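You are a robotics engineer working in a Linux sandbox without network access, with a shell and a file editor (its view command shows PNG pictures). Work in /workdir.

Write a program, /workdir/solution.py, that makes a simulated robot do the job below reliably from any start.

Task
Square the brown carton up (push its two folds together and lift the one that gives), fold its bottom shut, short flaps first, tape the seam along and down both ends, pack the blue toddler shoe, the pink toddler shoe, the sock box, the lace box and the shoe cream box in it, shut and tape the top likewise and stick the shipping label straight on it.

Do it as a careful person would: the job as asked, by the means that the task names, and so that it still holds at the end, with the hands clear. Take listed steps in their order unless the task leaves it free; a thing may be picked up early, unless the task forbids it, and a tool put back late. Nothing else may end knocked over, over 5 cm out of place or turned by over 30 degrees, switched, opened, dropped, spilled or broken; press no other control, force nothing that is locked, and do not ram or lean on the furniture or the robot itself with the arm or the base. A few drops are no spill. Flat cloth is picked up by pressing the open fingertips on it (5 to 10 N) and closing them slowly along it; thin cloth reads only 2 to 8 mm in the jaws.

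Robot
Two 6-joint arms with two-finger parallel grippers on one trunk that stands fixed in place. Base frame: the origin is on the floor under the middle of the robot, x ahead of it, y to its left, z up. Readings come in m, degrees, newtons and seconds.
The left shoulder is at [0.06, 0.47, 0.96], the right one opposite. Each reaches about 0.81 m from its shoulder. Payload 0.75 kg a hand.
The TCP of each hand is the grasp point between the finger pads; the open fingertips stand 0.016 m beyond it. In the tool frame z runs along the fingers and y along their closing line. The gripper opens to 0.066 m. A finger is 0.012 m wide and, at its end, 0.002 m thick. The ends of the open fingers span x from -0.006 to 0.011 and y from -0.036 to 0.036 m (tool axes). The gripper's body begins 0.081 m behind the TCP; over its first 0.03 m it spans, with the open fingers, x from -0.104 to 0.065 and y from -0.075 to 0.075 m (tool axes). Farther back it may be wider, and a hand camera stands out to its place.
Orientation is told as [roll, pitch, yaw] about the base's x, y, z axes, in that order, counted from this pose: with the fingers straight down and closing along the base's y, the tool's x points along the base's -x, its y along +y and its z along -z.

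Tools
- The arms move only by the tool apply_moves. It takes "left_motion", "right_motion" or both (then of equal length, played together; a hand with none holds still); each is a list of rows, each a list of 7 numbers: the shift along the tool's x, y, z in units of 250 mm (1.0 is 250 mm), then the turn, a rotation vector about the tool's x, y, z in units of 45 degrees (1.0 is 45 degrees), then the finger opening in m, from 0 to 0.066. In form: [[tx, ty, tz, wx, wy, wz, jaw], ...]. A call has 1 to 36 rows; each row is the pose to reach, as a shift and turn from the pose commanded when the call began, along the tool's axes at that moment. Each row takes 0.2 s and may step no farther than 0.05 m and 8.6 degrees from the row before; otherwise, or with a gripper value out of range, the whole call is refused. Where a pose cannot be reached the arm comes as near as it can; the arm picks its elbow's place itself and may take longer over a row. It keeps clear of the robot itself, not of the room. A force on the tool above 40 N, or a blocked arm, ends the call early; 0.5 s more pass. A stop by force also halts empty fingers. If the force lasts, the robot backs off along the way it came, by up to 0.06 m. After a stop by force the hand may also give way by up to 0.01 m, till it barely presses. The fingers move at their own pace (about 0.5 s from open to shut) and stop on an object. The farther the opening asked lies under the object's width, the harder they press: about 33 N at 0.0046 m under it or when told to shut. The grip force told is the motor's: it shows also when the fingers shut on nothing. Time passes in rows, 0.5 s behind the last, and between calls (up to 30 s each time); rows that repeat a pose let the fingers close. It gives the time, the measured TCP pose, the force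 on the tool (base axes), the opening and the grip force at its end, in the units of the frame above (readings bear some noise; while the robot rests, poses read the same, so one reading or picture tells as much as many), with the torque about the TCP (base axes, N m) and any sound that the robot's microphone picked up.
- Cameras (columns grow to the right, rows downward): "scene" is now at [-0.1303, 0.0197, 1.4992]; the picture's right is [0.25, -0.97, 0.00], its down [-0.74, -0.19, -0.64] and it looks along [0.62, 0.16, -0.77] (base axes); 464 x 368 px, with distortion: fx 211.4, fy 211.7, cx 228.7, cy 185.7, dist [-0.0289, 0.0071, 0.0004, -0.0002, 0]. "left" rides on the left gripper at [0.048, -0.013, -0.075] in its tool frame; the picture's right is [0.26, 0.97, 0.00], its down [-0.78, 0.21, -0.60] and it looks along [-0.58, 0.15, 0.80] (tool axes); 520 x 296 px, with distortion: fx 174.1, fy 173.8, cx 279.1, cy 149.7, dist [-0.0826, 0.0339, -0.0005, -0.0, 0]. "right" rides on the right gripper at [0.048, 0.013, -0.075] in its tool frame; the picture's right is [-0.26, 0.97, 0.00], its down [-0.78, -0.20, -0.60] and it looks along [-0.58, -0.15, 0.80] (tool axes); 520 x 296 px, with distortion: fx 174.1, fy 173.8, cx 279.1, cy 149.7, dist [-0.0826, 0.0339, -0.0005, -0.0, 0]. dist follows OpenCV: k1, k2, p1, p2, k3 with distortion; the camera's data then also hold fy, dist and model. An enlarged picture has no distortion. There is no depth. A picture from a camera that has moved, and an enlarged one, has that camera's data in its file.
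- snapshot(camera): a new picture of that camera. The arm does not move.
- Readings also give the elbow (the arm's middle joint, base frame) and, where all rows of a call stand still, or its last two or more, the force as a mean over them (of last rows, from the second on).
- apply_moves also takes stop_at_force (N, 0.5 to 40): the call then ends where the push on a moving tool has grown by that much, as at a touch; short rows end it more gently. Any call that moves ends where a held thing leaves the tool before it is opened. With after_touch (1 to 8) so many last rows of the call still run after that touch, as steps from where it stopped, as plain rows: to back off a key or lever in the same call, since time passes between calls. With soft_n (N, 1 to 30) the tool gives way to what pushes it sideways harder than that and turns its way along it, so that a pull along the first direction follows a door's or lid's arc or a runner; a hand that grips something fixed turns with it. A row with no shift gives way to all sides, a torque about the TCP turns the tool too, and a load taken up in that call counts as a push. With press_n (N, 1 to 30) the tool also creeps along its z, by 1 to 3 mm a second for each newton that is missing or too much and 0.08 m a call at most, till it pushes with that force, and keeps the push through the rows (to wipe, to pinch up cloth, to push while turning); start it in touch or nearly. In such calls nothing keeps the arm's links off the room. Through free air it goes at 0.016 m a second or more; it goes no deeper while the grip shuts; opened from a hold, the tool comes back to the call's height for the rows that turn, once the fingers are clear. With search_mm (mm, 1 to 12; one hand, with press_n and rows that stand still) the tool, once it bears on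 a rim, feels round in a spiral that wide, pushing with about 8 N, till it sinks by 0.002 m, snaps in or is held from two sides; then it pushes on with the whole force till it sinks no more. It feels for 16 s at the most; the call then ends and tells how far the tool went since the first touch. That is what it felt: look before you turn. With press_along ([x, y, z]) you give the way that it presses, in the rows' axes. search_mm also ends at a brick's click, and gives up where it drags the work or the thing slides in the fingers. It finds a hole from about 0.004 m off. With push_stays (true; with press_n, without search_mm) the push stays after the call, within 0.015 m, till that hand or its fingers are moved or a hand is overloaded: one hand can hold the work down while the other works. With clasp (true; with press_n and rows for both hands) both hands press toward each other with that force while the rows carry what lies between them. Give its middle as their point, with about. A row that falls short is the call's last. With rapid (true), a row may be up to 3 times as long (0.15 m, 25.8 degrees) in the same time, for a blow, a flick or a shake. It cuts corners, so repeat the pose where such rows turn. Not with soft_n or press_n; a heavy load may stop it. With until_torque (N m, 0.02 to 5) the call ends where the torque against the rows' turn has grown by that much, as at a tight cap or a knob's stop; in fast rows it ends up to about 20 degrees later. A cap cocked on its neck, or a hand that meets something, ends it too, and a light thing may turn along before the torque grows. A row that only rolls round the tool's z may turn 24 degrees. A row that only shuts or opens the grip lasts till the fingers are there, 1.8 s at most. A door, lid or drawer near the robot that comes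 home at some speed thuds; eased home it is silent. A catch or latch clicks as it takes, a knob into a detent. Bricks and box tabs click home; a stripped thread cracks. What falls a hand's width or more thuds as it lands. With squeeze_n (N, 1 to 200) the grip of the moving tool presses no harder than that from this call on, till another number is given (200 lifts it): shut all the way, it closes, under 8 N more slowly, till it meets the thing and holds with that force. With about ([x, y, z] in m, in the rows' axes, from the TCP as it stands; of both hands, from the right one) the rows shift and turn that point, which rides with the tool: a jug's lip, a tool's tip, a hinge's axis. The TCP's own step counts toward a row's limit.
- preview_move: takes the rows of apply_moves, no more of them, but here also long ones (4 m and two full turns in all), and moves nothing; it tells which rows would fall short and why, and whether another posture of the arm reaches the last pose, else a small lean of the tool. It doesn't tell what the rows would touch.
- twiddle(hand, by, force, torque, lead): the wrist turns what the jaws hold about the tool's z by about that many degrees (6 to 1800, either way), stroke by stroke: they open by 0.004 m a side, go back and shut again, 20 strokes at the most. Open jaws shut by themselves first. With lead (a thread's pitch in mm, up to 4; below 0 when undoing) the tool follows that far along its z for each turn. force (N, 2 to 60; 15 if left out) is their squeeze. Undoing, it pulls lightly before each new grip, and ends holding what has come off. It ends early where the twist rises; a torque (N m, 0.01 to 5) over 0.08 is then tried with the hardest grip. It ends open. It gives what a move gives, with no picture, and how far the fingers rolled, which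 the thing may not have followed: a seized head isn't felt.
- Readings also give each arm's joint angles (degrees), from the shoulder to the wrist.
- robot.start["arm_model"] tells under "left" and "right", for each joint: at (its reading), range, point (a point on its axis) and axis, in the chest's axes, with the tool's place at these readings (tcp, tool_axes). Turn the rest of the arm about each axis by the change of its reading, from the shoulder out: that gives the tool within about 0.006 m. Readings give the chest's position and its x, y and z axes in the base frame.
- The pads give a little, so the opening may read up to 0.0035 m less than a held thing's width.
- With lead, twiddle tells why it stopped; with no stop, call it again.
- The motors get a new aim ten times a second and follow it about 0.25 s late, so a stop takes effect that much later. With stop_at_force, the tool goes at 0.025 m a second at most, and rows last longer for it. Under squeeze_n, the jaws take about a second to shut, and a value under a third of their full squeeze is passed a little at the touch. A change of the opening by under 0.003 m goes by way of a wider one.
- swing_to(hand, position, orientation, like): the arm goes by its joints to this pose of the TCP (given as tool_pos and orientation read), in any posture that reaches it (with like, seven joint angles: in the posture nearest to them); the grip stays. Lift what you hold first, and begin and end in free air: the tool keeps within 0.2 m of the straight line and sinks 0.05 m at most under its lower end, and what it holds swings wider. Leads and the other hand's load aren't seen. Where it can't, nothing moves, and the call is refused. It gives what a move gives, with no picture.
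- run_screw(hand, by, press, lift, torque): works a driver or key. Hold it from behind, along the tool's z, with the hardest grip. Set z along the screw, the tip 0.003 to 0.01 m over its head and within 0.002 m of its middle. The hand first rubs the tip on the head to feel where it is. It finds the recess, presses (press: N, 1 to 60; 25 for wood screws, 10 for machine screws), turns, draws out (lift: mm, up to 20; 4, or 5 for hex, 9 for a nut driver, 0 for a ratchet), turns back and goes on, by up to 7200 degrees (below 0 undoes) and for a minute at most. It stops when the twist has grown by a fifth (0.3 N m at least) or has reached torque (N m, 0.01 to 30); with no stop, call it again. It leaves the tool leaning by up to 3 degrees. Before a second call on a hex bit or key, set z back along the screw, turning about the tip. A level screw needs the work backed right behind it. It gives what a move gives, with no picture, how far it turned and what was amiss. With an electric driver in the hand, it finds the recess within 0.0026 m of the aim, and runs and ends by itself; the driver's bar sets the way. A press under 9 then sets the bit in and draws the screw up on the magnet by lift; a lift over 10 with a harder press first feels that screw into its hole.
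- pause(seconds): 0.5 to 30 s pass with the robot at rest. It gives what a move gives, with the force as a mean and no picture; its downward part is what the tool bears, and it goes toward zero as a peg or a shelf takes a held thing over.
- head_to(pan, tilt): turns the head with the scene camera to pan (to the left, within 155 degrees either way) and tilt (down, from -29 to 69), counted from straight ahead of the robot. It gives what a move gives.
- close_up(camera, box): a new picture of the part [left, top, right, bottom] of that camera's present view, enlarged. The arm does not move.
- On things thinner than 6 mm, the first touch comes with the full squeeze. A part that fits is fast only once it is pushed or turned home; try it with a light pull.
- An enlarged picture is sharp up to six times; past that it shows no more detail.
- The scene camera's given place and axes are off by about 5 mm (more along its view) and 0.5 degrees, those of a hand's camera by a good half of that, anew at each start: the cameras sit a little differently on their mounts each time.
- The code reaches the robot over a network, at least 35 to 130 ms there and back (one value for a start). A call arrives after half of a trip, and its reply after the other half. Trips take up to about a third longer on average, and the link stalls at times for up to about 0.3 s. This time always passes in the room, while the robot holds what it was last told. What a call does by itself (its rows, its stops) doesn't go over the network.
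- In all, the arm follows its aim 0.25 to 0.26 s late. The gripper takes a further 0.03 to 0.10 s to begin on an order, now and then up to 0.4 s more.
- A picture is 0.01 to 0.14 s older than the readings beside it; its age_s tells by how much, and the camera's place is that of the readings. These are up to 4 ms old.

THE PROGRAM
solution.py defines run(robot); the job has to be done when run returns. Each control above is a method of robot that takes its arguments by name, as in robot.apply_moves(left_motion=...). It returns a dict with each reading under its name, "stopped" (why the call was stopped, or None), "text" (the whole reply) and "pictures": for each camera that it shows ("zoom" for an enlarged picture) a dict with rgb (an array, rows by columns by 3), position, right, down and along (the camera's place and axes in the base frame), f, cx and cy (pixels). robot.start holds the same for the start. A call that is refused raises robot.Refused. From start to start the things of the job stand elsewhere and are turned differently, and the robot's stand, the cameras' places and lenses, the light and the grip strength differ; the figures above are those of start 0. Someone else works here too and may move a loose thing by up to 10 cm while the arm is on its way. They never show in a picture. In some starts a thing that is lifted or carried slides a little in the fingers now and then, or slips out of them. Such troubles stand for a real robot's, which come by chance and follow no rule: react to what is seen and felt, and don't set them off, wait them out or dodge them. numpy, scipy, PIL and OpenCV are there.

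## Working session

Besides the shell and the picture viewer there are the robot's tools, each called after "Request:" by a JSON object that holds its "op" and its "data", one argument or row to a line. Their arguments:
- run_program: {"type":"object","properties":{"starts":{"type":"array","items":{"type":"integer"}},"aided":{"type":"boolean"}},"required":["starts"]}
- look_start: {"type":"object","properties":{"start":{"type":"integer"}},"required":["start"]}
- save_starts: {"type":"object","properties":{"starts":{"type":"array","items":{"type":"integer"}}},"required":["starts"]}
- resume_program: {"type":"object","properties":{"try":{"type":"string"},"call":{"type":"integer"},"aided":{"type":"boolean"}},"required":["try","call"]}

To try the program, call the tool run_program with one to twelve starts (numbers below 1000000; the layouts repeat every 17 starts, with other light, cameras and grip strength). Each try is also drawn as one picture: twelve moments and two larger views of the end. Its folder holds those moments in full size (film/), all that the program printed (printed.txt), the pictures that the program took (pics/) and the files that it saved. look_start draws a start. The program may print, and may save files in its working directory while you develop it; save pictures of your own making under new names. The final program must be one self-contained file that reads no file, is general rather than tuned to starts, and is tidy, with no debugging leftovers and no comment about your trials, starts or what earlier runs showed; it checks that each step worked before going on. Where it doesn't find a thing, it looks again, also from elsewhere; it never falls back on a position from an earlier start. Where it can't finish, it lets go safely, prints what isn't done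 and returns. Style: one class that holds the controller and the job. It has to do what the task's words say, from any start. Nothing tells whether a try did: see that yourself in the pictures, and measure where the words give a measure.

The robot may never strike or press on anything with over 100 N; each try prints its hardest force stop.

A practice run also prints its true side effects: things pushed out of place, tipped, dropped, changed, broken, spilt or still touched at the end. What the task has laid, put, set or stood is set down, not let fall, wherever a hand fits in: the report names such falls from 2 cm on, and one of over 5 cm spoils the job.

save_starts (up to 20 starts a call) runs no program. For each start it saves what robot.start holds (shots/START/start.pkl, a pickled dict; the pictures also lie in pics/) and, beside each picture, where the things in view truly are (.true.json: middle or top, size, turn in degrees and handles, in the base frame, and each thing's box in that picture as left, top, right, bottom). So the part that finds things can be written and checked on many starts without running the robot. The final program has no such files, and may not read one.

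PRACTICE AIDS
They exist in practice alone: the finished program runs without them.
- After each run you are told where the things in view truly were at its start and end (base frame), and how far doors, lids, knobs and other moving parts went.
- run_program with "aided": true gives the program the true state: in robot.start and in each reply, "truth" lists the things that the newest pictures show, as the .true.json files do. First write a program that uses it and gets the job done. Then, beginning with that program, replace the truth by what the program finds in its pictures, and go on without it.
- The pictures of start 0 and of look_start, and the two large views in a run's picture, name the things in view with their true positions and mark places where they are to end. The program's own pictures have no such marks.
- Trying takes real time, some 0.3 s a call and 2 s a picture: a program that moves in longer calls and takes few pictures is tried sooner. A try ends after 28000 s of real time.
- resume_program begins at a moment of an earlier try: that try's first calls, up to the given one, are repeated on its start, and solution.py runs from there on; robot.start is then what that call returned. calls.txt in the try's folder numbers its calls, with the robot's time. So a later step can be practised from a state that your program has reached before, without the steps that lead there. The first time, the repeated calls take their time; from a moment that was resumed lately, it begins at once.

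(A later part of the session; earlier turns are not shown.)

Request:
{"op": "run_program", "data": {
  "starts": [204,206,209,210,211,212,213,214,215,217,218,219],
  "aided": true
}}

```text
start 204: the program ran to its end; ended at 1183 s after 457 calls; force stops 0; side effects: blue toddler shoe was let fall 4 cm into its place; picture: runs/127_start204/film.png
truly, at the start (base frame, m): blue toddler shoe middle [0.463, 0.081, 0.781], turned 6.0 degrees; brown carton inside top [0.348, 0.396, 0.828], turned -81.0 degrees; pink toddler shoe middle [0.462, -0.056, 0.781], turned 153.0 degrees; sock box middle [0.281, -0.082, 0.756], turned -96.0 degrees; lace box middle [0.292, 0.024, 0.752], turned -105.0 degrees; shoe cream box middle [0.337, -0.174, 0.757], turned -76.0 degrees; shipping label middle [0.694, 0.45, 0.815], turned -61.0 degrees; brown carton left bottom flap middle [0.298, 0.429, 0.749], turned to 0.0 degrees (shut 90.0, open 0.0); brown carton front bottom flap middle [0.3, 0.389, 0.742], turned to 0.0 degrees (shut 90.0, open 0.0); brown carton left wall middle [0.391, 0.443, 0.749], turned to 2.0 degrees (shut 90.0, open 0.0); brown carton back bottom flap middle [0.325, 0.221, 0.752], turned to 0.0 degrees (shut 90.0, open 0.0); brown carton back wall middle [0.423, 0.236, 0.752], turned to 178.0 degrees (shut 90.0, open 0.0); brown carton left top flap middle [0.485, 0.458, 0.749], turned to 0.0 degrees (shut 90.0, open 0.0); brown carton front top flap middle [0.495, 0.419, 0.742], turned to 0.0 degrees (shut 90.0, open 0.0); brown carton back top flap middle [0.521, 0.251, 0.752], turned to 0.0 degrees (shut 90.0, open 0.0)
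truly, at the end (base frame, m): blue toddler shoe middle [0.455, 0.084, 0.781], turned 2.0 degrees; brown carton inside top [0.348, 0.397, 0.828], turned -81.0 degrees; pink toddler shoe middle [0.546, -0.243, 0.781], turned -180.0 degrees; sock box middle [0.281, -0.082, 0.756], turned -96.0 degrees; lace box middle [0.292, 0.024, 0.752], turned -105.0 degrees; shoe cream box middle [0.337, -0.174, 0.757], turned -76.0 degrees; shipping label middle [0.694, 0.45, 0.815], turned -61.0 degrees
truly, parts that move: brown carton left bottom flap turns from 90 (shut) to 0 (open) degrees: 0 at the start, 0 to 0 on the way, 0 at the end; brown carton front bottom flap turns from 90 (shut) to 0 (open) degrees: 0 at the start, 0 to 0 on the way, 0 at the end; brown carton left wall turns from 90 (shut) to 0 (open) degrees: 2 at the start, 2 to 2 on the way, 2 at the end; brown carton back bottom flap turns from 90 (shut) to 0 (open) degrees: 0 at the start, 0 to 0 on the way, 0 at the end; brown carton back wall turns from 90 (shut) to 0 (open) degrees: 178 at the start, 178 to 178 on the way, 178 at the end; brown carton left top flap turns from 90 (shut) to 0 (open) degrees: 0 at the start, 0 to 0 on the way, 0 at the end; brown carton front top flap turns from 90 (shut) to 0 (open) degrees: 0 at the start, 0 to 0 on the way, 0 at the end; brown carton back top flap turns from 90 (shut) to 0 (open) degrees: 0 at the start, 0 to 0 on the way, 0 at the end
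Not done: make room on the bench, square the carton up, stan 457

start 206: the program ran to its end; ended at 1722 s after 763 calls; force stops 0; side effects: none; picture: runs/127_start206/film.png
truly, at the start (base frame, m): blue toddler shoe middle [0.481, -0.158, 0.781], turned -179.0 degrees; brown carton inside top [0.306, 0.22, 0.828], turned -85.0 degrees; pink toddler shoe middle [0.502, -0.336, 0.781], turned 164.0 degrees; sock box middle [0.312, -0.192, 0.756], turned -102.0 degrees; lace box middle [0.479, -0.24, 0.752], turned -101.0 degrees; shoe cream box middle [0.354, -0.295, 0.757], turned -130.0 degrees; shipping label middle [0.671, 0.3, 0.815], turned -53.0 degrees; brown carton left wall middle [0.352, 0.265, 0.749], turned to 2.0 degrees (shut 90.0, open 0.0); brown carton left bottom flap middle [0.257, 0.256, 0.749], turned to 0.0 degrees (shut 90.0, open 0.0); brown carton front bottom flap middle [0.257, 0.216, 0.742], turned to 0.0 degrees (shut 90.0, open 0.0); brown carton left top flap middle [0.447, 0.273, 0.749], turned to 0.0 degrees (shut 90.0, open 0.0); brown carton front top flap middle [0.454, 0.233, 0.742], turned to 0.0 degrees (shut 90.0, open 0.0); brown carton back bottom flap middle [0.272, 0.047, 0.752], turned to 0.0 degrees (shut 90.0, open 0.0); brown carton back wall middle [0.371, 0.055, 0.752], turned to 178.0 degrees (shut 90.0, open 0.0); brown carton back top flap middle [0.469, 0.064, 0.752], turned to 0.0 degrees (shut 90.0, open 0.0)
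truly, at the end (base frame, m): brown carton middle [0.425, -0.026, 0.797], turned -121.0 degrees; blue toddler shoe middle [0.372, -0.044, 0.789], turned 51.0 degrees; pink toddler shoe middle [0.502, -0.335, 0.781], turned 167.0 degrees; sock box middle [0.589, -0.121, 0.756], turned -10.0 degrees; lace box middle [0.479, -0.24, 0.752], turned -101.0 degrees; shoe cream box middle [0.354, -0.295, 0.757], turned -130.0 degrees; shipping label middle [0.671, 0.3, 0.815], turned -53.0 degrees
truly, parts that move: brown carton left wall turns from 90 (shut) to 0 (open) degrees: 2 at the start, 2 to 135 on the way, 89.7 at the end; brown carton left bottom flap turns from 90 (shut) to 0 (open) degrees: 0 at the start, -6.6 to 104.9 on the way, 89.8 at the end; brown carton front bottom flap turns from 90 (shut) to 0 (open) degrees: 0 at the start, 0 to 90.3 on the way, 90.1 at the end; brown carton left top flap turns from 90 (shut) to 0 (open) degrees: 0 at the start, 0 to 0 on the way, 0 at the end; brown carton front top flap turns from 90 (shut) to 0 (open) degrees: 0 at the start, 0 to 1.8 on the way, 0.1 at the end; brown carton back bottom flap turns from 90 (shut) to 0 (open) degrees: 0 at the start, 0 to 90.3 on the way, 88.7 at the end; brown carton back wall turns from 90 (shut) to 0 (open) degrees: 178 at the start, 45 to 178 on the way, 90.3 at the end; brown carton back top flap turns from 90 (shut) to 0 (open) degrees: 0 at the start, -0.7 to 2.3 on the way, 0.2 at the end
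Not done: pack the pink shoe, pack the sock box, pack the la 763

start 209: the program ran to its end; ended at 1605 s after 806 calls; force stops 0; side effects: none; picture: runs/127_start209/film.png
truly, at the start (base frame, m): blue toddler shoe middle [0.448, -0.239, 0.781], turned -15.0 degrees; brown carton inside top [0.302, 0.15, 0.828], turned -100.0 degrees; pink toddler shoe middle [0.497, -0.408, 0.781], turned -12.0 degrees; sock box middle [0.275, -0.193, 0.756], turned -127.0 degrees; lace box middle [0.562, -0.118, 0.752], turned 93.0 degrees; shoe cream box middle [0.253, -0.393, 0.757], turned -78.0 degrees; shipping label middle [0.608, 0.234, 0.815], turned -89.0 degrees; brown carton left wall middle [0.357, 0.181, 0.749], turned to 2.0 degrees (shut 90.0, open 0.0); brown carton left bottom flap middle [0.264, 0.197, 0.749], turned to 0.0 degrees (shut 90.0, open 0.0); brown carton front bottom flap middle [0.253, 0.158, 0.742], turned to 0.0 degrees (shut 90.0, open 0.0); brown carton back top flap middle [0.419, -0.043, 0.752], turned to 0.0 degrees (shut 90.0, open 0.0); brown carton left top flap middle [0.451, 0.165, 0.749], turned to 0.0 degrees (shut 90.0, open 0.0); brown carton front top flap middle [0.448, 0.125, 0.742], turned to 0.0 degrees (shut 90.0, open 0.0); brown carton back wall middle [0.322, -0.026, 0.752], turned to 178.0 degrees (shut 90.0, open 0.0); brown carton back bottom flap middle [0.224, -0.009, 0.752], turned to 0.0 degrees (shut 90.0, open 0.0); carton leaflet middle [0.737, -0.14, 0.873], turned -89.0 degrees
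truly, at the end (base frame, m): brown carton middle [0.44, -0.045, 0.797], turned -115.0 degrees; shipping label middle [0.319, 0.014, 0.855], turned 153.0 degrees
truly, parts that move: brown carton left wall turns from 90 (shut) to 0 (open) degrees: 2 at the start, 2 to 135 on the way, 89.7 at the end; brown carton left bottom flap turns from 90 (shut) to 0 (open) degrees: 0 at the start, -6.6 to 107.3 on the way, 89.7 at the end; brown carton front bottom flap turns from 90 (shut) to 0 (open) degrees: 0 at the start, 0 to 90.3 on the way, 90 at the end; brown carton back top flap turns from 90 (shut) to 0 (open) degrees: 0 at the start, -0.6 to 90.3 on the way, 90 at the end; brown carton left top flap turns from 90 (shut) to 0 (open) degrees: 0 at the start, -6.9 to 103.7 on the way, 89.7 at the end; brown carton front top flap turns from 90 (shut) to 0 (open) degrees: 0 at the start, -1.5 to 90.3 on the way, 88.6 at the end; brown carton back wall turns from 90 (shut) to 0 (open) degrees: 178 at the start, 45 to 178 on the way, 90.3 at the end; brown carton back bottom flap turns from 90 (shut) to 0 (open) degrees: 0 at the start, 0 to 90.3 on the way, 90 at the end
The carton is packed, taped and labelled. 806

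start 210: the program ran to its end; ended at 1543 s after 785 calls; force stops 0; side effects: none; picture: runs/127_start210/film.png
truly, at the start (base frame, m): blue toddler shoe middle [0.424, -0.117, 0.781], turned -14.0 degrees; brown carton inside top [0.289, 0.258, 0.828], turned -81.0 degrees; pink toddler shoe middle [0.46, -0.252, 0.781], turned -144.0 degrees; sock box middle [0.317, -0.343, 0.756], turned 38.0 degrees; lace box middle [0.28, -0.111, 0.752], turned -105.0 degrees; shoe cream box middle [0.321, -0.211, 0.757], turned 111.0 degrees; shipping label middle [0.694, 0.284, 0.815], turned -53.0 degrees; brown carton right bottom flap middle [0.276, 0.044, 0.745], turned to -0.0 degrees (shut 90.0, open 0.0); brown carton left wall middle [0.332, 0.305, 0.749], turned to 2.0 degrees (shut 90.0, open 0.0); brown carton back bottom flap middle [0.266, 0.083, 0.752], turned to 0.0 degrees (shut 90.0, open 0.0); brown carton left top flap middle [0.426, 0.32, 0.749], turned to 0.0 degrees (shut 90.0, open 0.0); brown carton back wall middle [0.363, 0.098, 0.752], turned to 178.0 degrees (shut 90.0, open 0.0); brown carton left bottom flap middle [0.238, 0.291, 0.749], turned to 0.0 degrees (shut 90.0, open 0.0); brown carton front top flap middle [0.436, 0.28, 0.742], turned to 0.0 degrees (shut 90.0, open 0.0); brown carton front bottom flap middle [0.24, 0.251, 0.742], turned to 0.0 degrees (shut 90.0, open 0.0); brown carton back top flap middle [0.461, 0.112, 0.752], turned to 0.0 degrees (shut 90.0, open 0.0)
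truly, at the end (base frame, m): brown carton middle [0.44, -0.043, 0.797], turned -116.0 degrees; shipping label middle [0.324, 0.015, 0.855], turned 154.0 degrees
truly, parts that move: brown carton right bottom flap turns from 90 (shut) to 0 (open) degrees: -0 at the start, -6.3 to 104.9 on the way, 89.7 at the end; brown carton left wall turns from 90 (shut) to 0 (open) degrees: 2 at the start, 2 to 135 on the way, 89.9 at the end; brown carton back bottom flap turns from 90 (shut) to 0 (open) degrees: 0 at the start, 0 to 90.3 on the way, 90 at the end; brown carton left top flap turns from 90 (shut) to 0 (open) degrees: 0 at the start, -6 to 103.3 on the way, 89.8 at the end; brown carton back wall turns from 90 (shut) to 0 (open) degrees: 178 at the start, 45 to 178 on the way, 90.1 at the end; brown carton left bottom flap turns from 90 (shut) to 0 (open) degrees: 0 at the start, -5.8 to 103.3 on the way, 89.7 at the end; brown carton front top flap turns from 90 (shut) to 0 (open) degrees: 0 at the start, -1.5 to 90.3 on the way, 90.1 at the end; brown carton front bottom flap turns from 90 (shut) to 0 (open) degrees: 0 at the start, 0 to 90.3 on the way, 90 at the end
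The carton is packed, taped and labelled. 785

start 211: the program ran to its end; ended at 1832 s after 893 calls; force stops 0; side effects: blue toddler shoe was let fall 3 cm into its place; picture: runs/127_start211/film.png
truly, at the start (base frame, m): blue toddler shoe middle [0.529, -0.207, 0.781], turned 62.0 degrees; brown carton inside top [0.308, 0.236, 0.828], turned -79.0 degrees; pink toddler shoe middle [0.385, -0.258, 0.781], turned 82.0 degrees; sock box middle [0.285, -0.205, 0.756], turned -87.0 degrees; lace box middle [0.354, -0.109, 0.752], turned -67.0 degrees; shoe cream box middle [0.264, -0.335, 0.757], turned -14.0 degrees; shipping label middle [0.653, 0.347, 0.815], turned -121.0 degrees; brown carton back bottom flap middle [0.293, 0.06, 0.752], turned to 0.0 degrees (shut 90.0, open 0.0); brown carton back wall middle [0.39, 0.08, 0.752], turned to 178.0 degrees (shut 90.0, open 0.0); brown carton front bottom flap middle [0.259, 0.227, 0.742], turned to 0.0 degrees (shut 90.0, open 0.0); brown carton left bottom flap middle [0.255, 0.267, 0.749], turned to 0.0 degrees (shut 90.0, open 0.0); brown carton left wall middle [0.348, 0.286, 0.749], turned to 2.0 degrees (shut 90.0, open 0.0); brown carton front top flap middle [0.453, 0.266, 0.742], turned to 0.0 degrees (shut 90.0, open 0.0); brown carton back top flap middle [0.487, 0.099, 0.752], turned to 0.0 degrees (shut 90.0, open 0.0); brown carton left top flap middle [0.441, 0.304, 0.749], turned to 0.0 degrees (shut 90.0, open 0.0)
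truly, at the end (base frame, m): brown carton middle [0.44, 0.053, 0.797], turned -116.0 degrees; shipping label middle [0.653, 0.347, 0.815], turned -121.0 degrees
truly, parts that move: brown carton back bottom flap turns from 90 (shut) to 0 (open) degrees: 0 at the start, -1.5 to 90.3 on the way, 90 at the end; brown carton back wall turns from 90 (shut) to 0 (open) degrees: 178 at the start, 45 to 178 on the way, 88.7 at the end; brown carton front bottom flap turns from 90 (shut) to 0 (open) degrees: 0 at the start, 0 to 90.3 on the way, 90 at the end; brown carton left bottom flap turns from 90 (shut) to 0 (open) degrees: 0 at the start, -6 to 110 on the way, 89.7 at the end; brown carton left wall turns from 90 (shut) to 0 (open) degrees: 2 at the start, 2 to 135 on the way, 91.3 at the end; brown carton front top flap turns from 90 (shut) to 0 (open) degrees: 0 at the start, -1.4 to 90.3 on the way, 90.3 at the end; brown carton back top flap turns from 90 (shut) to 0 (open) degrees: 0 at the start, -1.1 to 90.3 on the way, 89.9 at the end; brown carton left top flap turns from 90 (shut) to 0 (open) degrees: 0 at the start, -5.5 to 108.4 on the way, 90 at the end
ERR AssertionError('LATE') ['run:1763', 'attempt:1810', 'att 893

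start 212: the program ran to its end; ended at 1579 s after 809 calls; force stops 0; side effects: none; picture: runs/127_start212/film.png
truly, at the start (base frame, m): blue toddler shoe middle [0.275, -0.291, 0.781], turned 180.0 degrees; brown carton inside top [0.421, 0.277, 0.828], turned -100.0 degrees; pink toddler shoe middle [0.538, -0.223, 0.781], turned -116.0 degrees; sock box middle [0.354, -0.202, 0.756], turned 101.0 degrees; lace box middle [0.338, -0.096, 0.752], turned -157.0 degrees; shoe cream box middle [0.44, -0.072, 0.757], turned 133.0 degrees; shipping label middle [0.697, 0.328, 0.815], turned -101.0 degrees; brown carton right bottom flap middle [0.341, 0.077, 0.745], turned to -0.0 degrees (shut 90.0, open 0.0); brown carton right wall middle [0.435, 0.061, 0.745], turned to 2.0 degrees (shut 90.0, open 0.0); brown carton back bottom flap middle [0.344, 0.117, 0.752], turned to 0.0 degrees (shut 90.0, open 0.0); brown carton back wall middle [0.441, 0.101, 0.752], turned to 178.0 degrees (shut 90.0, open 0.0); brown carton left bottom flap middle [0.383, 0.324, 0.749], turned to 0.0 degrees (shut 90.0, open 0.0); brown carton front bottom flap middle [0.372, 0.285, 0.742], turned to 0.0 degrees (shut 90.0, open 0.0); brown carton left wall middle [0.476, 0.308, 0.749], turned to 2.0 degrees (shut 90.0, open 0.0); brown carton back top flap middle [0.539, 0.084, 0.752], turned to 0.0 degrees (shut 90.0, open 0.0); brown carton left top flap middle [0.57, 0.292, 0.749], turned to 0.0 degrees (shut 90.0, open 0.0)
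truly, at the end (base frame, m): brown carton middle [0.434, -0.044, 0.797], turned -114.0 degrees; blue toddler shoe middle [0.388, -0.067, 0.788], turned 67.0 degrees; shipping label middle [0.324, 0.016, 0.855], turned 156.0 degrees
truly, parts that move: brown carton right bottom flap turns from 90 (shut) to 0 (open) degrees: -0 at the start, -6.4 to 114.7 on the way, 89.7 at the end; brown carton right wall turns from 90 (shut) to 0 (open) degrees: 2 at the start, 2 to 135 on the way, 91.3 at the end; brown carton back bottom flap turns from 90 (shut) to 0 (open) degrees: 0 at the start, 0 to 90.3 on the way, 90 at the end; brown carton back wall turns from 90 (shut) to 0 (open) degrees: 178 at the start, 45 to 178 on the way, 88.7 at the end; brown carton left bottom flap turns from 90 (shut) to 0 (open) degrees: 0 at the start, -5.7 to 111.1 on the way, 89.7 at the end; brown carton front bottom flap turns from 90 (shut) to 0 (open) degrees: 0 at the start, 0 to 90.3 on the way, 90 at the end; brown carton left wall turns from 90 (shut) to 0 (open) degrees: 2 at the start, 2 to 135 on the way, 91.3 at the end; brown carton back top flap turns from 90 (shut) to 0 (open) degrees: 0 at the start, -1.7 to 90.3 on the way, 90 at the end
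The carton is packed, taped and labelled. 809

start 213: the program ran to its end; ended at 1451 s after 778 calls; force stops 0; side effects: pk gun is still touched; pink toddler shoe was let fall 2 cm into its place; shoe cream box was let fall 2 cm into its place; picture: runs/127_start213/film.png
truly, at the start (base frame, m): blue toddler shoe middle [0.382, -0.22, 0.781], turned 162.0 degrees; brown carton inside top [0.298, 0.174, 0.828], turned -90.0 degrees; pink toddler shoe middle [0.535, -0.396, 0.781], turned 141.0 degrees; sock box middle [0.386, -0.485, 0.756], turned 104.0 degrees; lace box middle [0.382, -0.374, 0.752], turned 151.0 degrees; shoe cream box middle [0.272, -0.373, 0.757], turned 166.0 degrees; shipping label middle [0.654, 0.247, 0.815], turned -70.0 degrees; brown carton back wall middle [0.348, 0.004, 0.752], turned to 178.0 degrees (shut 90.0, open 0.0); brown carton back bottom flap middle [0.249, 0.004, 0.752], turned to 0.0 degrees (shut 90.0, open 0.0); brown carton back top flap middle [0.447, 0.004, 0.752], turned to 0.0 degrees (shut 90.0, open 0.0); brown carton right wall middle [0.348, -0.036, 0.745], turned to 2.0 degrees (shut 90.0, open 0.0); brown carton left wall middle [0.347, 0.214, 0.749], turned to 2.0 degrees (shut 90.0, open 0.0); brown carton front bottom flap middle [0.248, 0.173, 0.742], turned to 0.0 degrees (shut 90.0, open 0.0); brown carton front top flap middle [0.446, 0.174, 0.742], turned to 0.0 degrees (shut 90.0, open 0.0); brown carton left bottom flap middle [0.252, 0.214, 0.749], turned to 0.0 degrees (shut 90.0, open 0.0); brown carton left top flap middle [0.442, 0.214, 0.749], turned to 0.0 degrees (shut 90.0, open 0.0)
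truly, at the end (base frame, m): brown carton middle [0.446, 0.053, 0.797], turned -117.0 degrees; shipping label middle [0.654, 0.247, 0.815], turned -70.0 degrees; red tape gun middle [0.371, 0.287, 1.056], turned -106.0 degrees; brown carton left top flap middle [0.407, 0.165, 0.849], turned to 89.7 degrees (shut 90.0, open 0.0); brown carton back top flap middle [0.328, 0.108, 0.853], turned to 89.9 degrees (shut 90.0, open 0.0); brown carton left wall middle [0.425, 0.204, 0.797], turned to 88.3 degrees (shut 90.0, open 0.0); brown carton front top flap middle [0.408, 0.073, 0.854], turned to 89.2 degrees (shut 90.0, open 0.0); brown carton back wall middle [0.289, 0.128, 0.797], turned to 91.7 degrees (shut 90.0, open 0.0); brown carton right top flap middle [0.329, 0.016, 0.849], turned to 89.7 degrees (shut 90.0, open 0.0); label feeder middle [0.678, 0.255, 0.777], turned -70.0 degrees
truly, parts that move: brown carton back wall turns from 90 (shut) to 0 (open) degrees: 178 at the start, 45 to 178 on the way, 91.7 at the end; brown carton back bottom flap turns from 90 (shut) to 0 (open) degrees: 0 at the start, 0 to 90.3 on the way, 90 at the end; brown carton back top flap turns from 90 (shut) to 0 (open) degrees: 0 at the start, -0.6 to 90.3 on the way, 89.9 at the end; brown carton right wall turns from 90 (shut) to 0 (open) degrees: 2 at the start, 2 to 135 on the way, 88.3 at the end; brown carton left wall turns from 90 (shut) to 0 (open) degrees: 2 at the start, 2 to 135 on the way, 88.3 at the end; brown carton front bottom flap turns from 90 (shut) to 0 (open) degrees: 0 at the start, 0 to 90.3 on the way, 90 at the end; brown carton front top flap turns from 90 (shut) to 0 (open) degrees: 0 at the start, -3.9 to 90.3 on the way, 89.2 at the end;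 brown carton left bottom flap turns from 90 (shut) to 0 (open) degrees: 0 at the start, -6.3 to 103.5 on the way, 89.7 at the end
Not done: shut and tape its top, put the tape gun back, draw 778

start 214: the program ran to its end; ended at 1524 s after 768 calls; force stops 0; side effects: none; picture: runs/127_start214/film.png
truly, at the start (base frame, m): blue toddler shoe middle [0.452, -0.119, 0.781], turned 21.0 degrees; brown carton inside top [0.347, 0.264, 0.828], turned -93.0 degrees; pink toddler shoe middle [0.437, -0.246, 0.781], turned 0.0 degrees; sock box middle [0.299, -0.232, 0.756], turned 42.0 degrees; lace box middle [0.403, -0.325, 0.752], turned -112.0 degrees; shoe cream box middle [0.26, -0.357, 0.757], turned 169.0 degrees; shipping label middle [0.585, 0.335, 0.815], turned -90.0 degrees; brown carton right bottom flap middle [0.29, 0.057, 0.745], turned to -0.0 degrees (shut 90.0, open 0.0); brown carton back wall middle [0.387, 0.092, 0.752], turned to 178.0 degrees (shut 90.0, open 0.0); brown carton back bottom flap middle [0.289, 0.097, 0.752], turned to 0.0 degrees (shut 90.0, open 0.0); brown carton back top flap middle [0.486, 0.086, 0.752], turned to 0.0 degrees (shut 90.0, open 0.0); brown carton front bottom flap middle [0.298, 0.267, 0.742], turned to 0.0 degrees (shut 90.0, open 0.0); brown carton left bottom flap middle [0.304, 0.307, 0.749], turned to 0.0 degrees (shut 90.0, open 0.0); brown carton left wall middle [0.399, 0.301, 0.749], turned to 2.0 degrees (shut 90.0, open 0.0); carton leaflet middle [0.709, -0.025, 0.873], turned -90.0 degrees; brown carton front top flap middle [0.496, 0.256, 0.742], turned to 0.0 degrees (shut 90.0, open 0.0)
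truly, at the end (base frame, m): brown carton middle [0.442, -0.029, 0.797], turned -109.0 degrees; blue toddler shoe middle [0.388, -0.058, 0.788], turned 65.0 degrees; shipping label middle [0.322, 0.021, 0.855], turned 158.0 degrees
truly, parts that move: brown carton right bottom flap turns from 90 (shut) to 0 (open) degrees: -0 at the start, -6.7 to 104.8 on the way, 89.7 at the end; brown carton back wall turns from 90 (shut) to 0 (open) degrees: 178 at the start, 45 to 178 on the way, 90.4 at the end; brown carton back bottom flap turns from 90 (shut) to 0 (open) degrees: 0 at the start, -1.5 to 90.3 on the way, 90 at the end; brown carton back top flap turns from 90 (shut) to 0 (open) degrees: 0 at the start, -4.7 to 90.3 on the way, 90 at the end; brown carton front bottom flap turns from 90 (shut) to 0 (open) degrees: 0 at the start, -1.5 to 90.3 on the way, 90 at the end; brown carton left bottom flap turns from 90 (shut) to 0 (open) degrees: 0 at the start, -6.2 to 107.3 on the way, 89.7 at the end; brown carton left wall turns from 90 (shut) to 0 (open) degrees: 2 at the start, 2 to 135 on the way, 89.6 at the end; brown carton front top flap turns from 90 (shut) to 0 (open) degrees: 0 at the start, -1.5 to 90.3 on the way, 87.9 at the end
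The carton is packed, taped and labelled. 768

start 215: the program ran to its end; ended at 1758 s after 906 calls; force stops 0; side effects: none; picture: runs/127_start215/film.png
truly, at the start (base frame, m): blue toddler shoe middle [0.472, -0.051, 0.781], turned 156.0 degrees; brown carton inside top [0.297, 0.308, 0.828], turned -82.0 degrees; pink toddler shoe middle [0.458, -0.158, 0.781], turned -1.0 degrees; sock box middle [0.281, -0.168, 0.756], turned -48.0 degrees; lace box middle [0.414, -0.248, 0.752], turned -69.0 degrees; shoe cream box middle [0.297, -0.273, 0.757], turned -106.0 degrees; shipping label middle [0.735, 0.325, 0.815], turned -84.0 degrees; brown carton left top flap middle [0.435, 0.367, 0.749], turned to 0.0 degrees (shut 90.0, open 0.0); brown carton front top flap middle [0.444, 0.328, 0.742], turned to 0.0 degrees (shut 90.0, open 0.0); brown carton left wall middle [0.341, 0.354, 0.749], turned to 2.0 degrees (shut 90.0, open 0.0); red tape gun middle [0.436, 0.577, 0.769], turned 22.0 degrees; brown carton back bottom flap middle [0.271, 0.133, 0.752], turned to 0.0 degrees (shut 90.0, open 0.0); brown carton left bottom flap middle [0.247, 0.341, 0.749], turned to 0.0 degrees (shut 90.0, open 0.0); brown carton back top flap middle [0.467, 0.159, 0.752], turned to 0.0 degrees (shut 90.0, open 0.0); brown carton back wall middle [0.369, 0.146, 0.752], turned to 178.0 degrees (shut 90.0, open 0.0); brown carton front bottom flap middle [0.248, 0.301, 0.742], turned to 0.0 degrees (shut 90.0, open 0.0)
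truly, at the end (base frame, m): brown carton middle [0.441, -0.053, 0.797], turned -121.0 degrees; shipping label middle [0.331, 0.019, 0.855], turned 146.0 degrees
truly, parts that move: brown carton left top flap turns from 90 (shut) to 0 (open) degrees: 0 at the start, -7.4 to 107.4 on the way, 89.8 at the end; brown carton front top flap turns from 90 (shut) to 0 (open) degrees: 0 at the start, -1.5 to 90.3 on the way, 90 at the end; brown carton left wall turns from 90 (shut) to 0 (open) degrees: 2 at the start, 2 to 135 on the way, 89.6 at the end; brown carton back bottom flap turns from 90 (shut) to 0 (open) degrees: 0 at the start, -1.5 to 90.3 on the way, 90 at the end; brown carton left bottom flap turns from 90 (shut) to 0 (open) degrees: 0 at the start, -7 to 107.5 on the way, 89.7 at the end; brown carton back top flap turns from 90 (shut) to 0 (open) degrees: 0 at the start, -1 to 90.3 on the way, 90 at the end; brown carton back wall turns from 90 (shut) to 0 (open) degrees: 178 at the start, 45 to 178 on the way, 90.4 at the end; brown carton front bottom flap turns from 90 (shut) to 0 (open) degrees: 0 at the start, -1.5 to 90.3 on the way, 90 at the end
The carton is packed, taped and labelled. 906

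start 217: the program ran to its end; ended at 1688 s after 840 calls; force stops 0; side effects: pk gun on the floor; picture: runs/127_start217/film.png
truly, at the start (base frame, m): blue toddler shoe middle [0.546, -0.283, 0.781], turned 171.0 degrees; brown carton inside top [0.341, 0.099, 0.828], turned -67.0 degrees; pink toddler shoe middle [0.533, -0.439, 0.781], turned 127.0 degrees; sock box middle [0.329, -0.329, 0.756], turned -112.0 degrees; lace box middle [0.424, -0.226, 0.752], turned 4.0 degrees; shoe cream box middle [0.389, -0.48, 0.757], turned 120.0 degrees; shipping label middle [0.722, 0.225, 0.815], turned -125.0 degrees; brown carton front bottom flap middle [0.296, 0.08, 0.742], turned to 0.0 degrees (shut 90.0, open 0.0); brown carton left bottom flap middle [0.284, 0.119, 0.749], turned to 0.0 degrees (shut 90.0, open 0.0); brown carton left wall middle [0.372, 0.155, 0.749], turned to 2.0 degrees (shut 90.0, open 0.0); brown carton back bottom flap middle [0.362, -0.077, 0.752], turned to 0.0 degrees (shut 90.0, open 0.0); brown carton back wall middle [0.453, -0.038, 0.752], turned to 178.0 degrees (shut 90.0, open 0.0); brown carton front top flap middle [0.478, 0.157, 0.742], turned to 0.0 degrees (shut 90.0, open 0.0); brown carton left top flap middle [0.459, 0.192, 0.749], turned to 0.0 degrees (shut 90.0, open 0.0); brown carton back top flap middle [0.544, 0.0, 0.752], turned to 0.0 degrees (shut 90.0, open 0.0)
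truly, at the end (base frame, m): brown carton middle [0.344, 0.11, 0.881], turned -126.0 degrees; blue toddler shoe middle [0.461, -0.413, 0.781], turned -80.0 degrees; brown carton inside top [0.414, 0.058, 0.931], turned -126.0 degrees; pink toddler shoe middle [0.563, -0.46, 0.781], turned 76.0 degrees; sock box middle [0.323, -0.37, 0.756], turned -162.0 degrees; lace box middle [0.293, -0.482, 0.752], turned 11.0 degrees; shoe cream box middle [0.389, -0.48, 0.757], turned 120.0 degrees; shipping label middle [0.722, 0.225, 0.815], turned -125.0 degrees; brown carton front bottom flap middle [0.379, 0.084, 0.937], turned to 90.3 degrees (shut 90.0, open 0.0)
truly, parts that move: brown carton front bottom flap turns from 90 (shut) to 0 (open) degrees: 0 at the start, 0 to 90.3 on the way, 90.3 at the end; brown carton left bottom flap turns from 90 (shut) to 0 (open) degrees: 0 at the start, -6.9 to 104.5 on the way, 90 at the end; brown carton left wall turns from 90 (shut) to 0 (open) degrees: 2 at the start, 2 to 135 on the way, 89.9 at the end; brown carton back bottom flap turns from 90 (shut) to 0 (open) degrees: 0 at the start, 0 to 90.3 on the way, 89.9 at the end; brown carton back wall turns from 90 (shut) to 0 (open) degrees: 178 at the start, 45 to 178 on the way, 90.1 at the end; brown carton front top flap turns from 90 (shut) to 0 (open) degrees: 0 at the start, -5.2 to 3 on the way, -4.2 at the end; brown carton left top flap turns from 90 (shut) to 0 (open) degrees: 0 at the start, 0 to 1.4 on the way, 0.9 at the end; brown carton back top flap turns from 90 (shut) to 0 (open) degrees: 0 at the start, -1.6 to 17.6 on the way, 7.7 at the end
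Not done: shut and tape its bottom, turn it upright, set it  840

start 218: the program ran to its end; ended at 1772 s after 912 calls; force stops 0; side effects: shoe cream box was let fall 2 cm into its place; picture: runs/127_start218/film.png
truly, at the start (base frame, m): blue toddler shoe middle [0.444, -0.457, 0.781], turned 1.0 degrees; brown carton inside top [0.405, 0.13, 0.828], turned -90.0 degrees; pink toddler shoe middle [0.594, -0.331, 0.781], turned -108.0 degrees; sock box middle [0.459, -0.301, 0.756], turned 68.0 degrees; lace box middle [0.327, -0.352, 0.752], turned -81.0 degrees; shoe cream box middle [0.485, -0.392, 0.757], turned -89.0 degrees; shipping label middle [0.685, 0.235, 0.815], turned -90.0 degrees; brown carton front bottom flap middle [0.356, 0.13, 0.742], turned to 0.0 degrees (shut 90.0, open 0.0); brown carton left bottom flap middle [0.36, 0.17, 0.749], turned to 0.0 degrees (shut 90.0, open 0.0); brown carton left wall middle [0.455, 0.17, 0.749], turned to 2.0 degrees (shut 90.0, open 0.0); brown carton back bottom flap middle [0.356, -0.04, 0.752], turned to 0.0 degrees (shut 90.0, open 0.0); brown carton back wall middle [0.455, -0.04, 0.752], turned to 178.0 degrees (shut 90.0, open 0.0); brown carton left top flap middle [0.55, 0.17, 0.749], turned to 0.0 degrees (shut 90.0, open 0.0); brown carton front top flap middle [0.554, 0.13, 0.742], turned to 0.0 degrees (shut 90.0, open 0.0); brown carton back top flap middle [0.554, -0.04, 0.752], turned to 0.0 degrees (shut 90.0, open 0.0); red tape gun middle [0.474, 0.409, 0.769], turned 10.0 degrees
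truly, at the end (base frame, m): brown carton middle [0.442, -0.049, 0.797], turned -118.0 degrees; shipping label middle [0.327, 0.015, 0.855], turned 150.0 degrees
truly, parts that move: brown carton front bottom flap turns from 90 (shut) to 0 (open) degrees: 0 at the start, -1.5 to 90.3 on the way, 90 at the end; brown carton left bottom flap turns from 90 (shut) to 0 (open) degrees: 0 at the start, -5.9 to 105.3 on the way, 89.7 at the end; brown carton left wall turns from 90 (shut) to 0 (open) degrees: 2 at the start, 2 to 135 on the way, 89.6 at the end; brown carton back bottom flap turns from 90 (shut) to 0 (open) degrees: 0 at the start, -1.1 to 90.3 on the way, 90 at the end; brown carton back wall turns from 90 (shut) to 0 (open) degrees: 178 at the start, 45 to 178 on the way, 90.4 at the end; brown carton left top flap turns from 90 (shut) to 0 (open) degrees: 0 at the start, -6.7 to 106.7 on the way, 89.8 at the end; brown carton front top flap turns from 90 (shut) to 0 (open) degrees: 0 at the start, -1.4 to 90.3 on the way, 90.1 at the end; brown carton back top flap turns from 90 (shut) to 0 (open) degrees: 0 at the start, -0.5 to 90.3 on the way, 90.1 at the end
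The carton is packed, taped and labelled. 912

start 219: the program ran to its end; ended at 1540 s after 794 calls; force stops 0; side effects: shoe cream box was let fall 2 cm into its place; picture: runs/127_start219/film.png
truly, at the start (base frame, m): blue toddler shoe middle [0.554, -0.175, 0.781], turned 2.0 degrees; brown carton inside top [0.482, 0.255, 0.828], turned -105.0 degrees; pink toddler shoe middle [0.58, -0.312, 0.781], turned 4.0 degrees; sock box middle [0.397, -0.357, 0.756], turned 109.0 degrees; lace box middle [0.362, -0.151, 0.752], turned 106.0 degrees; shoe cream box middle [0.389, -0.245, 0.757], turned 169.0 degrees; shipping label middle [0.742, 0.297, 0.815], turned -70.0 degrees; brown carton back bottom flap middle [0.39, 0.104, 0.752], turned to 0.0 degrees (shut 90.0, open 0.0); brown carton right bottom flap middle [0.383, 0.064, 0.745], turned to -0.0 degrees (shut 90.0, open 0.0); brown carton front bottom flap middle [0.434, 0.268, 0.742], turned to 0.0 degrees (shut 90.0, open 0.0); brown carton back wall middle [0.486, 0.078, 0.752], turned to 178.0 degrees (shut 90.0, open 0.0); brown carton left bottom flap middle [0.448, 0.306, 0.749], turned to 0.0 degrees (shut 90.0, open 0.0); brown carton right wall middle [0.475, 0.04, 0.745], turned to 2.0 degrees (shut 90.0, open 0.0); brown carton left wall middle [0.54, 0.281, 0.749], turned to 2.0 degrees (shut 90.0, open 0.0); brown carton back top flap middle [0.581, 0.053, 0.752], turned to 0.0 degrees (shut 90.0, open 0.0); brown carton front top flap middle [0.625, 0.217, 0.742], turned to 0.0 degrees (shut 90.0, open 0.0)
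truly, at the end (base frame, m): brown carton middle [0.437, -0.04, 0.797], turned -113.0 degrees; blue toddler shoe middle [0.383, -0.065, 0.788], turned 60.0 degrees; shipping label middle [0.313, 0.017, 0.855], turned 157.0 degrees
truly, parts that move: brown carton back bottom flap turns from 90 (shut) to 0 (open) degrees: 0 at the start, -1.1 to 90.3 on the way, 90 at the end; brown carton right bottom flap turns from 90 (shut) to 0 (open) degrees: -0 at the start, -6.7 to 109.2 on the way, 89.7 at the end; brown carton front bottom flap turns from 90 (shut) to 0 (open) degrees: 0 at the start, 0 to 90.3 on the way, 90 at the end; brown carton back wall turns from 90 (shut) to 0 (open) degrees: 178 at the start, 45 to 178 on the way, 89.2 at the end; brown carton left bottom flap turns from 90 (shut) to 0 (open) degrees: 0 at the start, -6 to 103.5 on the way, 89.7 at the end; brown carton right wall turns from 90 (shut) to 0 (open) degrees: 2 at the start, 2 to 135 on the way, 90.8 at the end; brown carton left wall turns from 90 (shut) to 0 (open) degrees: 2 at the start, 2 to 135 on the way, 90.8 at the end; brown carton back top flap turns from 90 (shut) to 0 (open) degrees: 0 at the start, -1.8 to 90.3 on the way, 90 at the end
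The carton is packed, taped and labelled. 794
```

```bash
cd /workdir; for d in runs/127_start*; do echo "--${d#*start}"; grep -E "^== |Could not|STOP|draw " $d/log.txt | cut -c1-130 | awk '/^==/{h=$2;next}{print h": "$0}' | uniq -c; done; ./lg 127_start204 60 | cut -c1-170
```

```text
--204
      1 1: STOP 221 stopped in row 9 (right hand): the held thing left the tool; the commanded pose is now the
      1 1: Could not make room on the bench: stopped in row 9 (right hand): the held thing left the tool; the commanded pose is now the measu
      1 1: [231] draw blue shoe [465 76] 18
      1 1: [239] draw blue shoe [466 76] 18
      1 1: [247] draw blue shoe [467 76] 18
      1 1: [255] draw blue shoe [465 76] 18
      1 1: [263] draw blue shoe [466 76] 18
      1 1: Could not make room on the bench: the blue shoe cannot be gripped as it lies
      1 1: [277] draw blue shoe [467 76] 18
      1 1: [285] draw blue shoe [465 76] 18
      1 1: [293] draw blue shoe [466 76] 18
      1 1: [301] draw blue shoe [465 76] 19
      1 1: [309] draw blue shoe [466 76] 18
      1 1: Could not make room on the bench: the blue shoe cannot be gripped as it lies
      1 1: [323] draw blue shoe [466 76] 18
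      1 1: [331] draw blue shoe [466 76] 18
      1 1: [339] draw blue shoe [466 76] 18
      1 1: [347] draw blue shoe [466 76] 18
      1 1: [355] draw blue shoe [466 76] 18
      1 1: Could not make room on the bench: the blue shoe cannot be gripped as it lies
      1 1: [369] draw blue shoe [466 76] 18
      1 1: [377] draw blue shoe [466 76] 18
      1 1: [385] draw blue shoe [466 76] 18
      1 1: [393] draw blue shoe [466 76] 18
      1 1: [401] draw blue shoe [466 76] 18
      1 1: Could not make room on the bench: the blue shoe cannot be gripped as it lies
      1 1: [415] draw blue shoe [466 76] 18
      1 1: [423] draw blue shoe [465 76] 18
      1 1: [431] draw blue shoe [466 76] 18
      1 1: [439] draw blue shoe [466 76] 18
      1 1: [447] draw blue shoe [466 76] 18
      1 1: Could not make room on the bench: the blue shoe cannot be gripped as it lies
      1 1: Not done: make room on the bench, square the carton up, stand it on end, set it ready for taping, shut and tape its bottom, turn i
--206
      1 6: Could not turn it upright: the right hand falls short in row 29 (row 29: the arm can't take that pose from this posture; short by 
      1 9: Could not pack the pink shoe: the pink shoe has swivelled in the fingers
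      1 9: [537] draw pink shoe [658 -476] 56
      1 9: [545] draw pink shoe [657 -475] 56
      1 9: [553] draw pink shoe [656 -476] 55
      1 9: [561] draw pink shoe [655 -475] 56
      1 9: [569] draw pink shoe [658 -476] 56
      1 9: Could not pack the pink shoe: the pink shoe cannot be gripped as it lies
      1 9: [583] draw pink shoe [657 -475] 55
      1 9: [591] draw pink shoe [657 -475] 55
      1 9: [599] draw pink shoe [657 -475] 56
      1 9: [607] draw pink shoe [655 -475] 54
      1 9: [615] draw pink shoe [656 -476] 55
      1 9: Could not pack the pink shoe: the pink shoe cannot be gripped as it lies
      1 9: [629] draw pink shoe [655 -476] 55
      1 9: [637] draw pink shoe [657 -475] 56
      1 9: [645] draw pink shoe [658 -475] 54
      1 9: [653] draw pink shoe [658 -476] 56
      1 9: [661] draw pink shoe [658 -475] 55
      1 9: Could not pack the pink shoe: the pink shoe cannot be gripped as it lies
      1 9: [675] draw pink shoe [657 -476] 56
      1 9: [683] draw pink shoe [658 -476] 57
      1 9: [691] draw pink shoe [657 -476] 55
      1 9: [699] draw pink shoe [660 -478] 55
      1 9: [707] draw pink shoe [657 -476] 55
      1 9: Could not pack the pink shoe: the pink shoe cannot be gripped as it lies
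      1 9: [721] draw pink shoe [660 -475] 54
      1 9: [729] draw pink shoe [657 -475] 56
      1 9: [737] draw pink shoe [657 -477] 55
      1 9: [745] draw pink shoe [660 -476] 56
      1 9: [753] draw pink shoe [658 -475] 56
      1 9: Could not pack the pink shoe: the pink shoe cannot be gripped as it lies
      1 9: Not done: pack the pink shoe, pack the sock box, pack the lace box, pack the shoe cream box, set the carton ready for taping, shut
--209
--210
--211
      1 14: Could not shut and tape its top: the strip of tape has a gap
--212
--213
      6 14: Could not shut and tape its top: the left arm cannot follow its way
      1 14: Not done: shut and tape its top, put the tape gun back, draw the carton aside, stick the label on, press the label down
--214
--215
      1 6: Could not turn it upright: the right hand falls short in row 29 (row 29: the arm can't take that pose from this posture; short by 
      2 8: Could not pack the blue shoe: the blue shoe has swivelled in the fingers
--217
      1 5: Could not shut and tape its bottom: the tape has left the seam
      1 5: STOP 479 stopped in row 4 (right hand): the arm was blocked; the commanded pose is now the measured
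      5 5: Could not shut and tape its bottom: the tape gun is nowhere to be seen
      1 5: Not done: shut and tape its bottom, turn it upright, set it ready for packing, pack the blue shoe, pack the pink shoe, pack the so
--218
      1 2: Could not square the carton up: the carton has been moved
      1 12: Could not pack the shoe cream box: the shoe cream box is not in the fingers
      1 14: STOP 718 stopped in row 23 (left hand): the held thing left the tool; the commanded pose is now the
      1 14: Could not shut and tape its top: stopped in row 23 (left hand): the held thing left the tool; the commanded pose is now the measur
      1 14: [746] draw tape gun [420 304] 15
--219
127_start204
== 0 @0
== 1 @164
[181] pick pink shoe [460 -57] 153
 glance [2 -1] 1 [0.63 0.08]
 hold [-5 1 -1 -6] [0.35 0.11]
[212] pick blue shoe [462 81] 8
 glance [-9 -3] 3 [0.61 0.04]
STOP 221 stopped in row 9 (right hand): the held thing left the tool; the commanded pose is now the
[221] FAIL ['make_room:1034', 'put_aside:1022', 'pick:1801', 'pick:939', 'move:630']
Could not make room on the bench: stopped in row 9 (right hand): the held thing left the tool; the commanded pose is now the measured one
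[231] draw blue shoe [465 76] 18
[239] draw blue shoe [466 76] 18
[247] draw blue shoe [467 76] 18
[255] draw blue shoe [465 76] 18
[263] draw blue shoe [466 76] 18
[269] FAIL ['make_room:1033']
Could not make room on the bench: the blue shoe cannot be gripped as it lies
[277] draw blue shoe [467 76] 18
[285] draw blue shoe [465 76] 18
[293] draw blue shoe [466 76] 18
[301] draw blue shoe [465 76] 19
[309] draw blue shoe [466 76] 18
[315] FAIL ['make_room:1033']
Could not make room on the bench: the blue shoe cannot be gripped as it lies
[323] draw blue shoe [466 76] 18
[331] draw blue shoe [466 76] 18
[339] draw blue shoe [466 76] 18
[347] draw blue shoe [466 76] 18
[355] draw blue shoe [466 76] 18
[361] FAIL ['make_room:1033']
Could not make room on the bench: the blue shoe cannot be gripped as it lies
[369] draw blue shoe [466 76] 18
[377] draw blue shoe [466 76] 18
[385] draw blue shoe [466 76] 18
[393] draw blue shoe [466 76] 18
[401] draw blue shoe [466 76] 18
[407] FAIL ['make_room:1033']
Could not make room on the bench: the blue shoe cannot be gripped as it lies
[415] draw blue shoe [466 76] 18
[423] draw blue shoe [465 76] 18
[431] draw blue shoe [466 76] 18
[439] draw blue shoe [466 76] 18
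[447] draw blue shoe [466 76] 18
[453] FAIL ['make_room:1033']
Could not make room on the bench: the blue shoe cannot be gripped as it lies
Not done: make room on the bench, square the carton up, stand it on end, set it ready for taping, shut and tape its bottom, turn it upright, set it ready for packing, pac
```

```bash
cd /workdir; export OMP_NUM_THREADS=1; s(){ echo "--$1"; awk "/^== $2 /{f=1} /^== $3 /{f=0} f" runs/127_start$1/log.txt | cut -c1-${5:-150} | head -$4; }; s 206 6 7 6 330; s 206 9 10 8; s 211 14 15 60 | grep -vE "shorts|astride|rolled|level|out |long|glance" ; s 213 14 15 24| tail -16; s 217 5 6 30 | tail -22; s 218 14 15 22 | tail -12
```

```text
--206
== 6 @445
[456] apart 0.253 L e[-1 -7 -1] F[-5 5 -1] w0 R e[-0 1 1] F[-0 -8 1] w66
[457] rolled L e[-1 -6 1] F[-2 11 0] w0 R e[6 -0 -4] F[-1 -14 -4] w66
[458] down L e[0 -2 4] F[-7 11 7] w0 R e[8 -3 -3] F[2 -17 4] w66
!! 459 right hand row 29 (row 29: the arm can't take that pose from this posture; short by 0.013 m and 0.0 degrees)
[459] FAIL ['turn_over:1290', 'move:630']
--206
== 9 @499
[507] pick pink shoe [501 -340] 165
 glance [0 -3] 2 [0.68 0.08]
 hold [-4 1 1 51] [0.7 0.04]
[522] FAIL ['pack:1070', 'check_hold:957']
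Could not pack the pink shoe: the pink shoe has swivelled in the fingers
[537] draw pink shoe [658 -476] 56
[545] draw pink shoe [657 -475] 56
--211
== 14 @667
[697] held L e[1 1 1] F[4 -0 0] w0 R e[-1 5 12] F[-1 -4 20] w66
0; 0; 7.5; r 7.5; 7.5; 7.5; 0; !! 728 heard snap
0; 0; 0; r 8.5; !! 738 heard snap, rip
8.5; r 8.5; r 8.5; r r r [743] end L e[-2 -4 -2] F[3 -6 4] w21
r r r r r [750] end L e[-0 -2 10] F[2 -1 7] w20
r !! 756 heard snap, rip
[756] end L e[3 -1 2] F[-2 2 -1] w20
r !! 758 heard snap
[779] strip [array([31., 32., 33., 33., 32., 33., 33., 35., 35., 34., 35., 35]), array([21., 23., 1]), array([25., 25., 25])] L e[-1 1 -2] F[1 1 1] w6
[779] FAIL ['seal:1621', 'check_strip:1609']
Could not shut and tape its top: the strip of tape has a gap
[821] held L e[0 -1 -1] F[3 0 -1] w0 R e[-0 2 12] F[0 2 20] w66
0; 0; r 7.5; 7.5; !! 849 heard snap, rip
7.5; 7.5; rr r r [853] end L e[-3 -1 -6] F[2 -6 1] w23
[856] seek -0.002 L e[-2 -1 0] F[3 -4 4] w22
[858] seek 0.010 L e[-4 -2 1] F[2 -3 6] w22
r r r r r [864] end L e[-2 -1 4] F[0 -1 3] w22
r r [870] end L e[4 -1 1] F[-2 3 0] w22
!! 871 heard snap, rip
!! 872 heard snap
[893] strip [array([31., 32., 32., 32., 33., 33., 33., 34., 34., 34., 35., 35]), array([20., 23., 24]), array([25., 25., 25])] L e[-1 -3 0] F[1 2 2] w
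[632] long L e[-1 1 1] F[0 -1 18] w0 R e[-7 -0 1] F[-1 -2 17] w0
[634] held L e[-2 -0 -1] F[4 0 0] w0 R e[-2 -3 2] F[1 1 19] w66
 glance [2 7] 0 [0.79 0.06]
0; 0; r 7.5; r 7.5; r 7.5; 7.5; r r r [666] end L e[-3 -0 -6] F[3 -5 1] w22
r r r r rr [673] end L e[-4 9 -8] F[-2 -1 -4] w22
r r [679] end L e[3 -0 1] F[-2 2 -0] w22
!! 680 heard snap, rip, snap
[686] FAIL ['seal:1619', 'lay_gun_down:1521', 'move:627']
Could not shut and tape its top: the left arm cannot follow its way
[702] FAIL ['seal:1612', 'lay_gun_down:1521', 'move:627']
Could not shut and tape its top: the left arm cannot follow its way
[718] FAIL ['seal:1612', 'lay_gun_down:1521', 'move:627']
Could not shut and tape its top: the left arm cannot follow its way
[734] FAIL ['seal:1612', 'lay_gun_down:1521', 'move:627']
Could not shut and tape its top: the left arm cannot follow its way
[750] FAIL ['seal:1612', 'lay_gun_down:1521', 'move:627']
[416] long L e[2 0 7] F[-0 0 20] w0 R e[-3 1 9] F[1 2 18] w0
[418] held L e[0 -0 2] F[1 0 -3] w0 R e[0 1 11] F[-1 4 21] w66
 glance [-5 4] 0 [0.71 0.04]
 glance [-3 3] 0 [0.79 0.05]
0; 0; 7.5; r 7.5; r 7.5; r 7.5; r r [465] seek -0.002 L e[-2 -3 -4] F[2 -6 4] w22
r r [467] end L e[-3 -5 -1] F[3 -6 6] w22
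[470] seek 0.010 L e[-14 -52 -6] F[14 -21 -0] w23
[472] seek 0.022 L e[-7 -38 -9] F[15 -16 -2] w23
[474] seek -0.002 L e[-8 -39 -13] F[16 -19 -4] w24
[476] FAIL ['seal:1616', 'lay_strip:1589', 'press_on:1578']
Could not shut and tape its bottom: the tape has left the seam
!! 478 heard snap
STOP 479 stopped in row 4 (right hand): the arm was blocked; the commanded pose is now the measured
!! 479 heard thud
!! 480 heard thud, thud
[500] shorts L e[2 -8 13] F[2 -2 19] w0 R e[4 3 12] F[1 -6 16] w0
[505] astride L e[0 -1 9] F[-1 -1 23] w64 R e[4 3 12] F[1 -1 14] w0
[506] rolled L e[2 1 8] F[-4 -4 21] w63 R e[6 3 11] F[1 -2 14] w0
[512] level L e[3 1 7] F[-3 -4 21] w63 R e[-19 -1 -5] F[-1 -7 -0] w0
[513] long L e[4 1 8] F[-1 -4 20] w63 R e[-7 1 8] F[0 6 20] w0
[515] out L e[0 -0 1] F[-6 -1 -2] w66 R e[-6 1 7] F[-0 3 20] w0
[520] level L e[2 2 -1] F[-4 -0 0] w0 R e[-5 1 8] F[-1 3 20] w0
 glance [0 -1] 1 [0.81 0.05]
STOP 718 stopped in row 23 (left hand): the held thing left the tool; the commanded pose is now the
[718] FAIL ['seal:1616', 'lay_strip:1584', 'roll:1534', 'move:630']
Could not shut and tape its top: stopped in row 23 (left hand): the held thing left the tool; the commanded pose is now the measured one
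[735] level L e[2 2 -0] F[-3 -0 0] w0 R e[-20 -0 -3] F[-3 -9 -1] w0
[736] long L e[4 1 8] F[0 -0 20] w0 R e[-6 1 7] F[-2 -3 18] w0
[738] held L e[2 0 1] F[4 -0 -0] w0 R e[-0 0 7] F[0 1 20] w66
[746] draw tape gun [420 304] 15
 glance [-6 -3] 3 [0.74 0.06]
 glance [1 -1] 1 [0.81 0.05]
0; 0; !! 789 heard rip, snap, rip
7.5; !! 790 heard snap, rip
```

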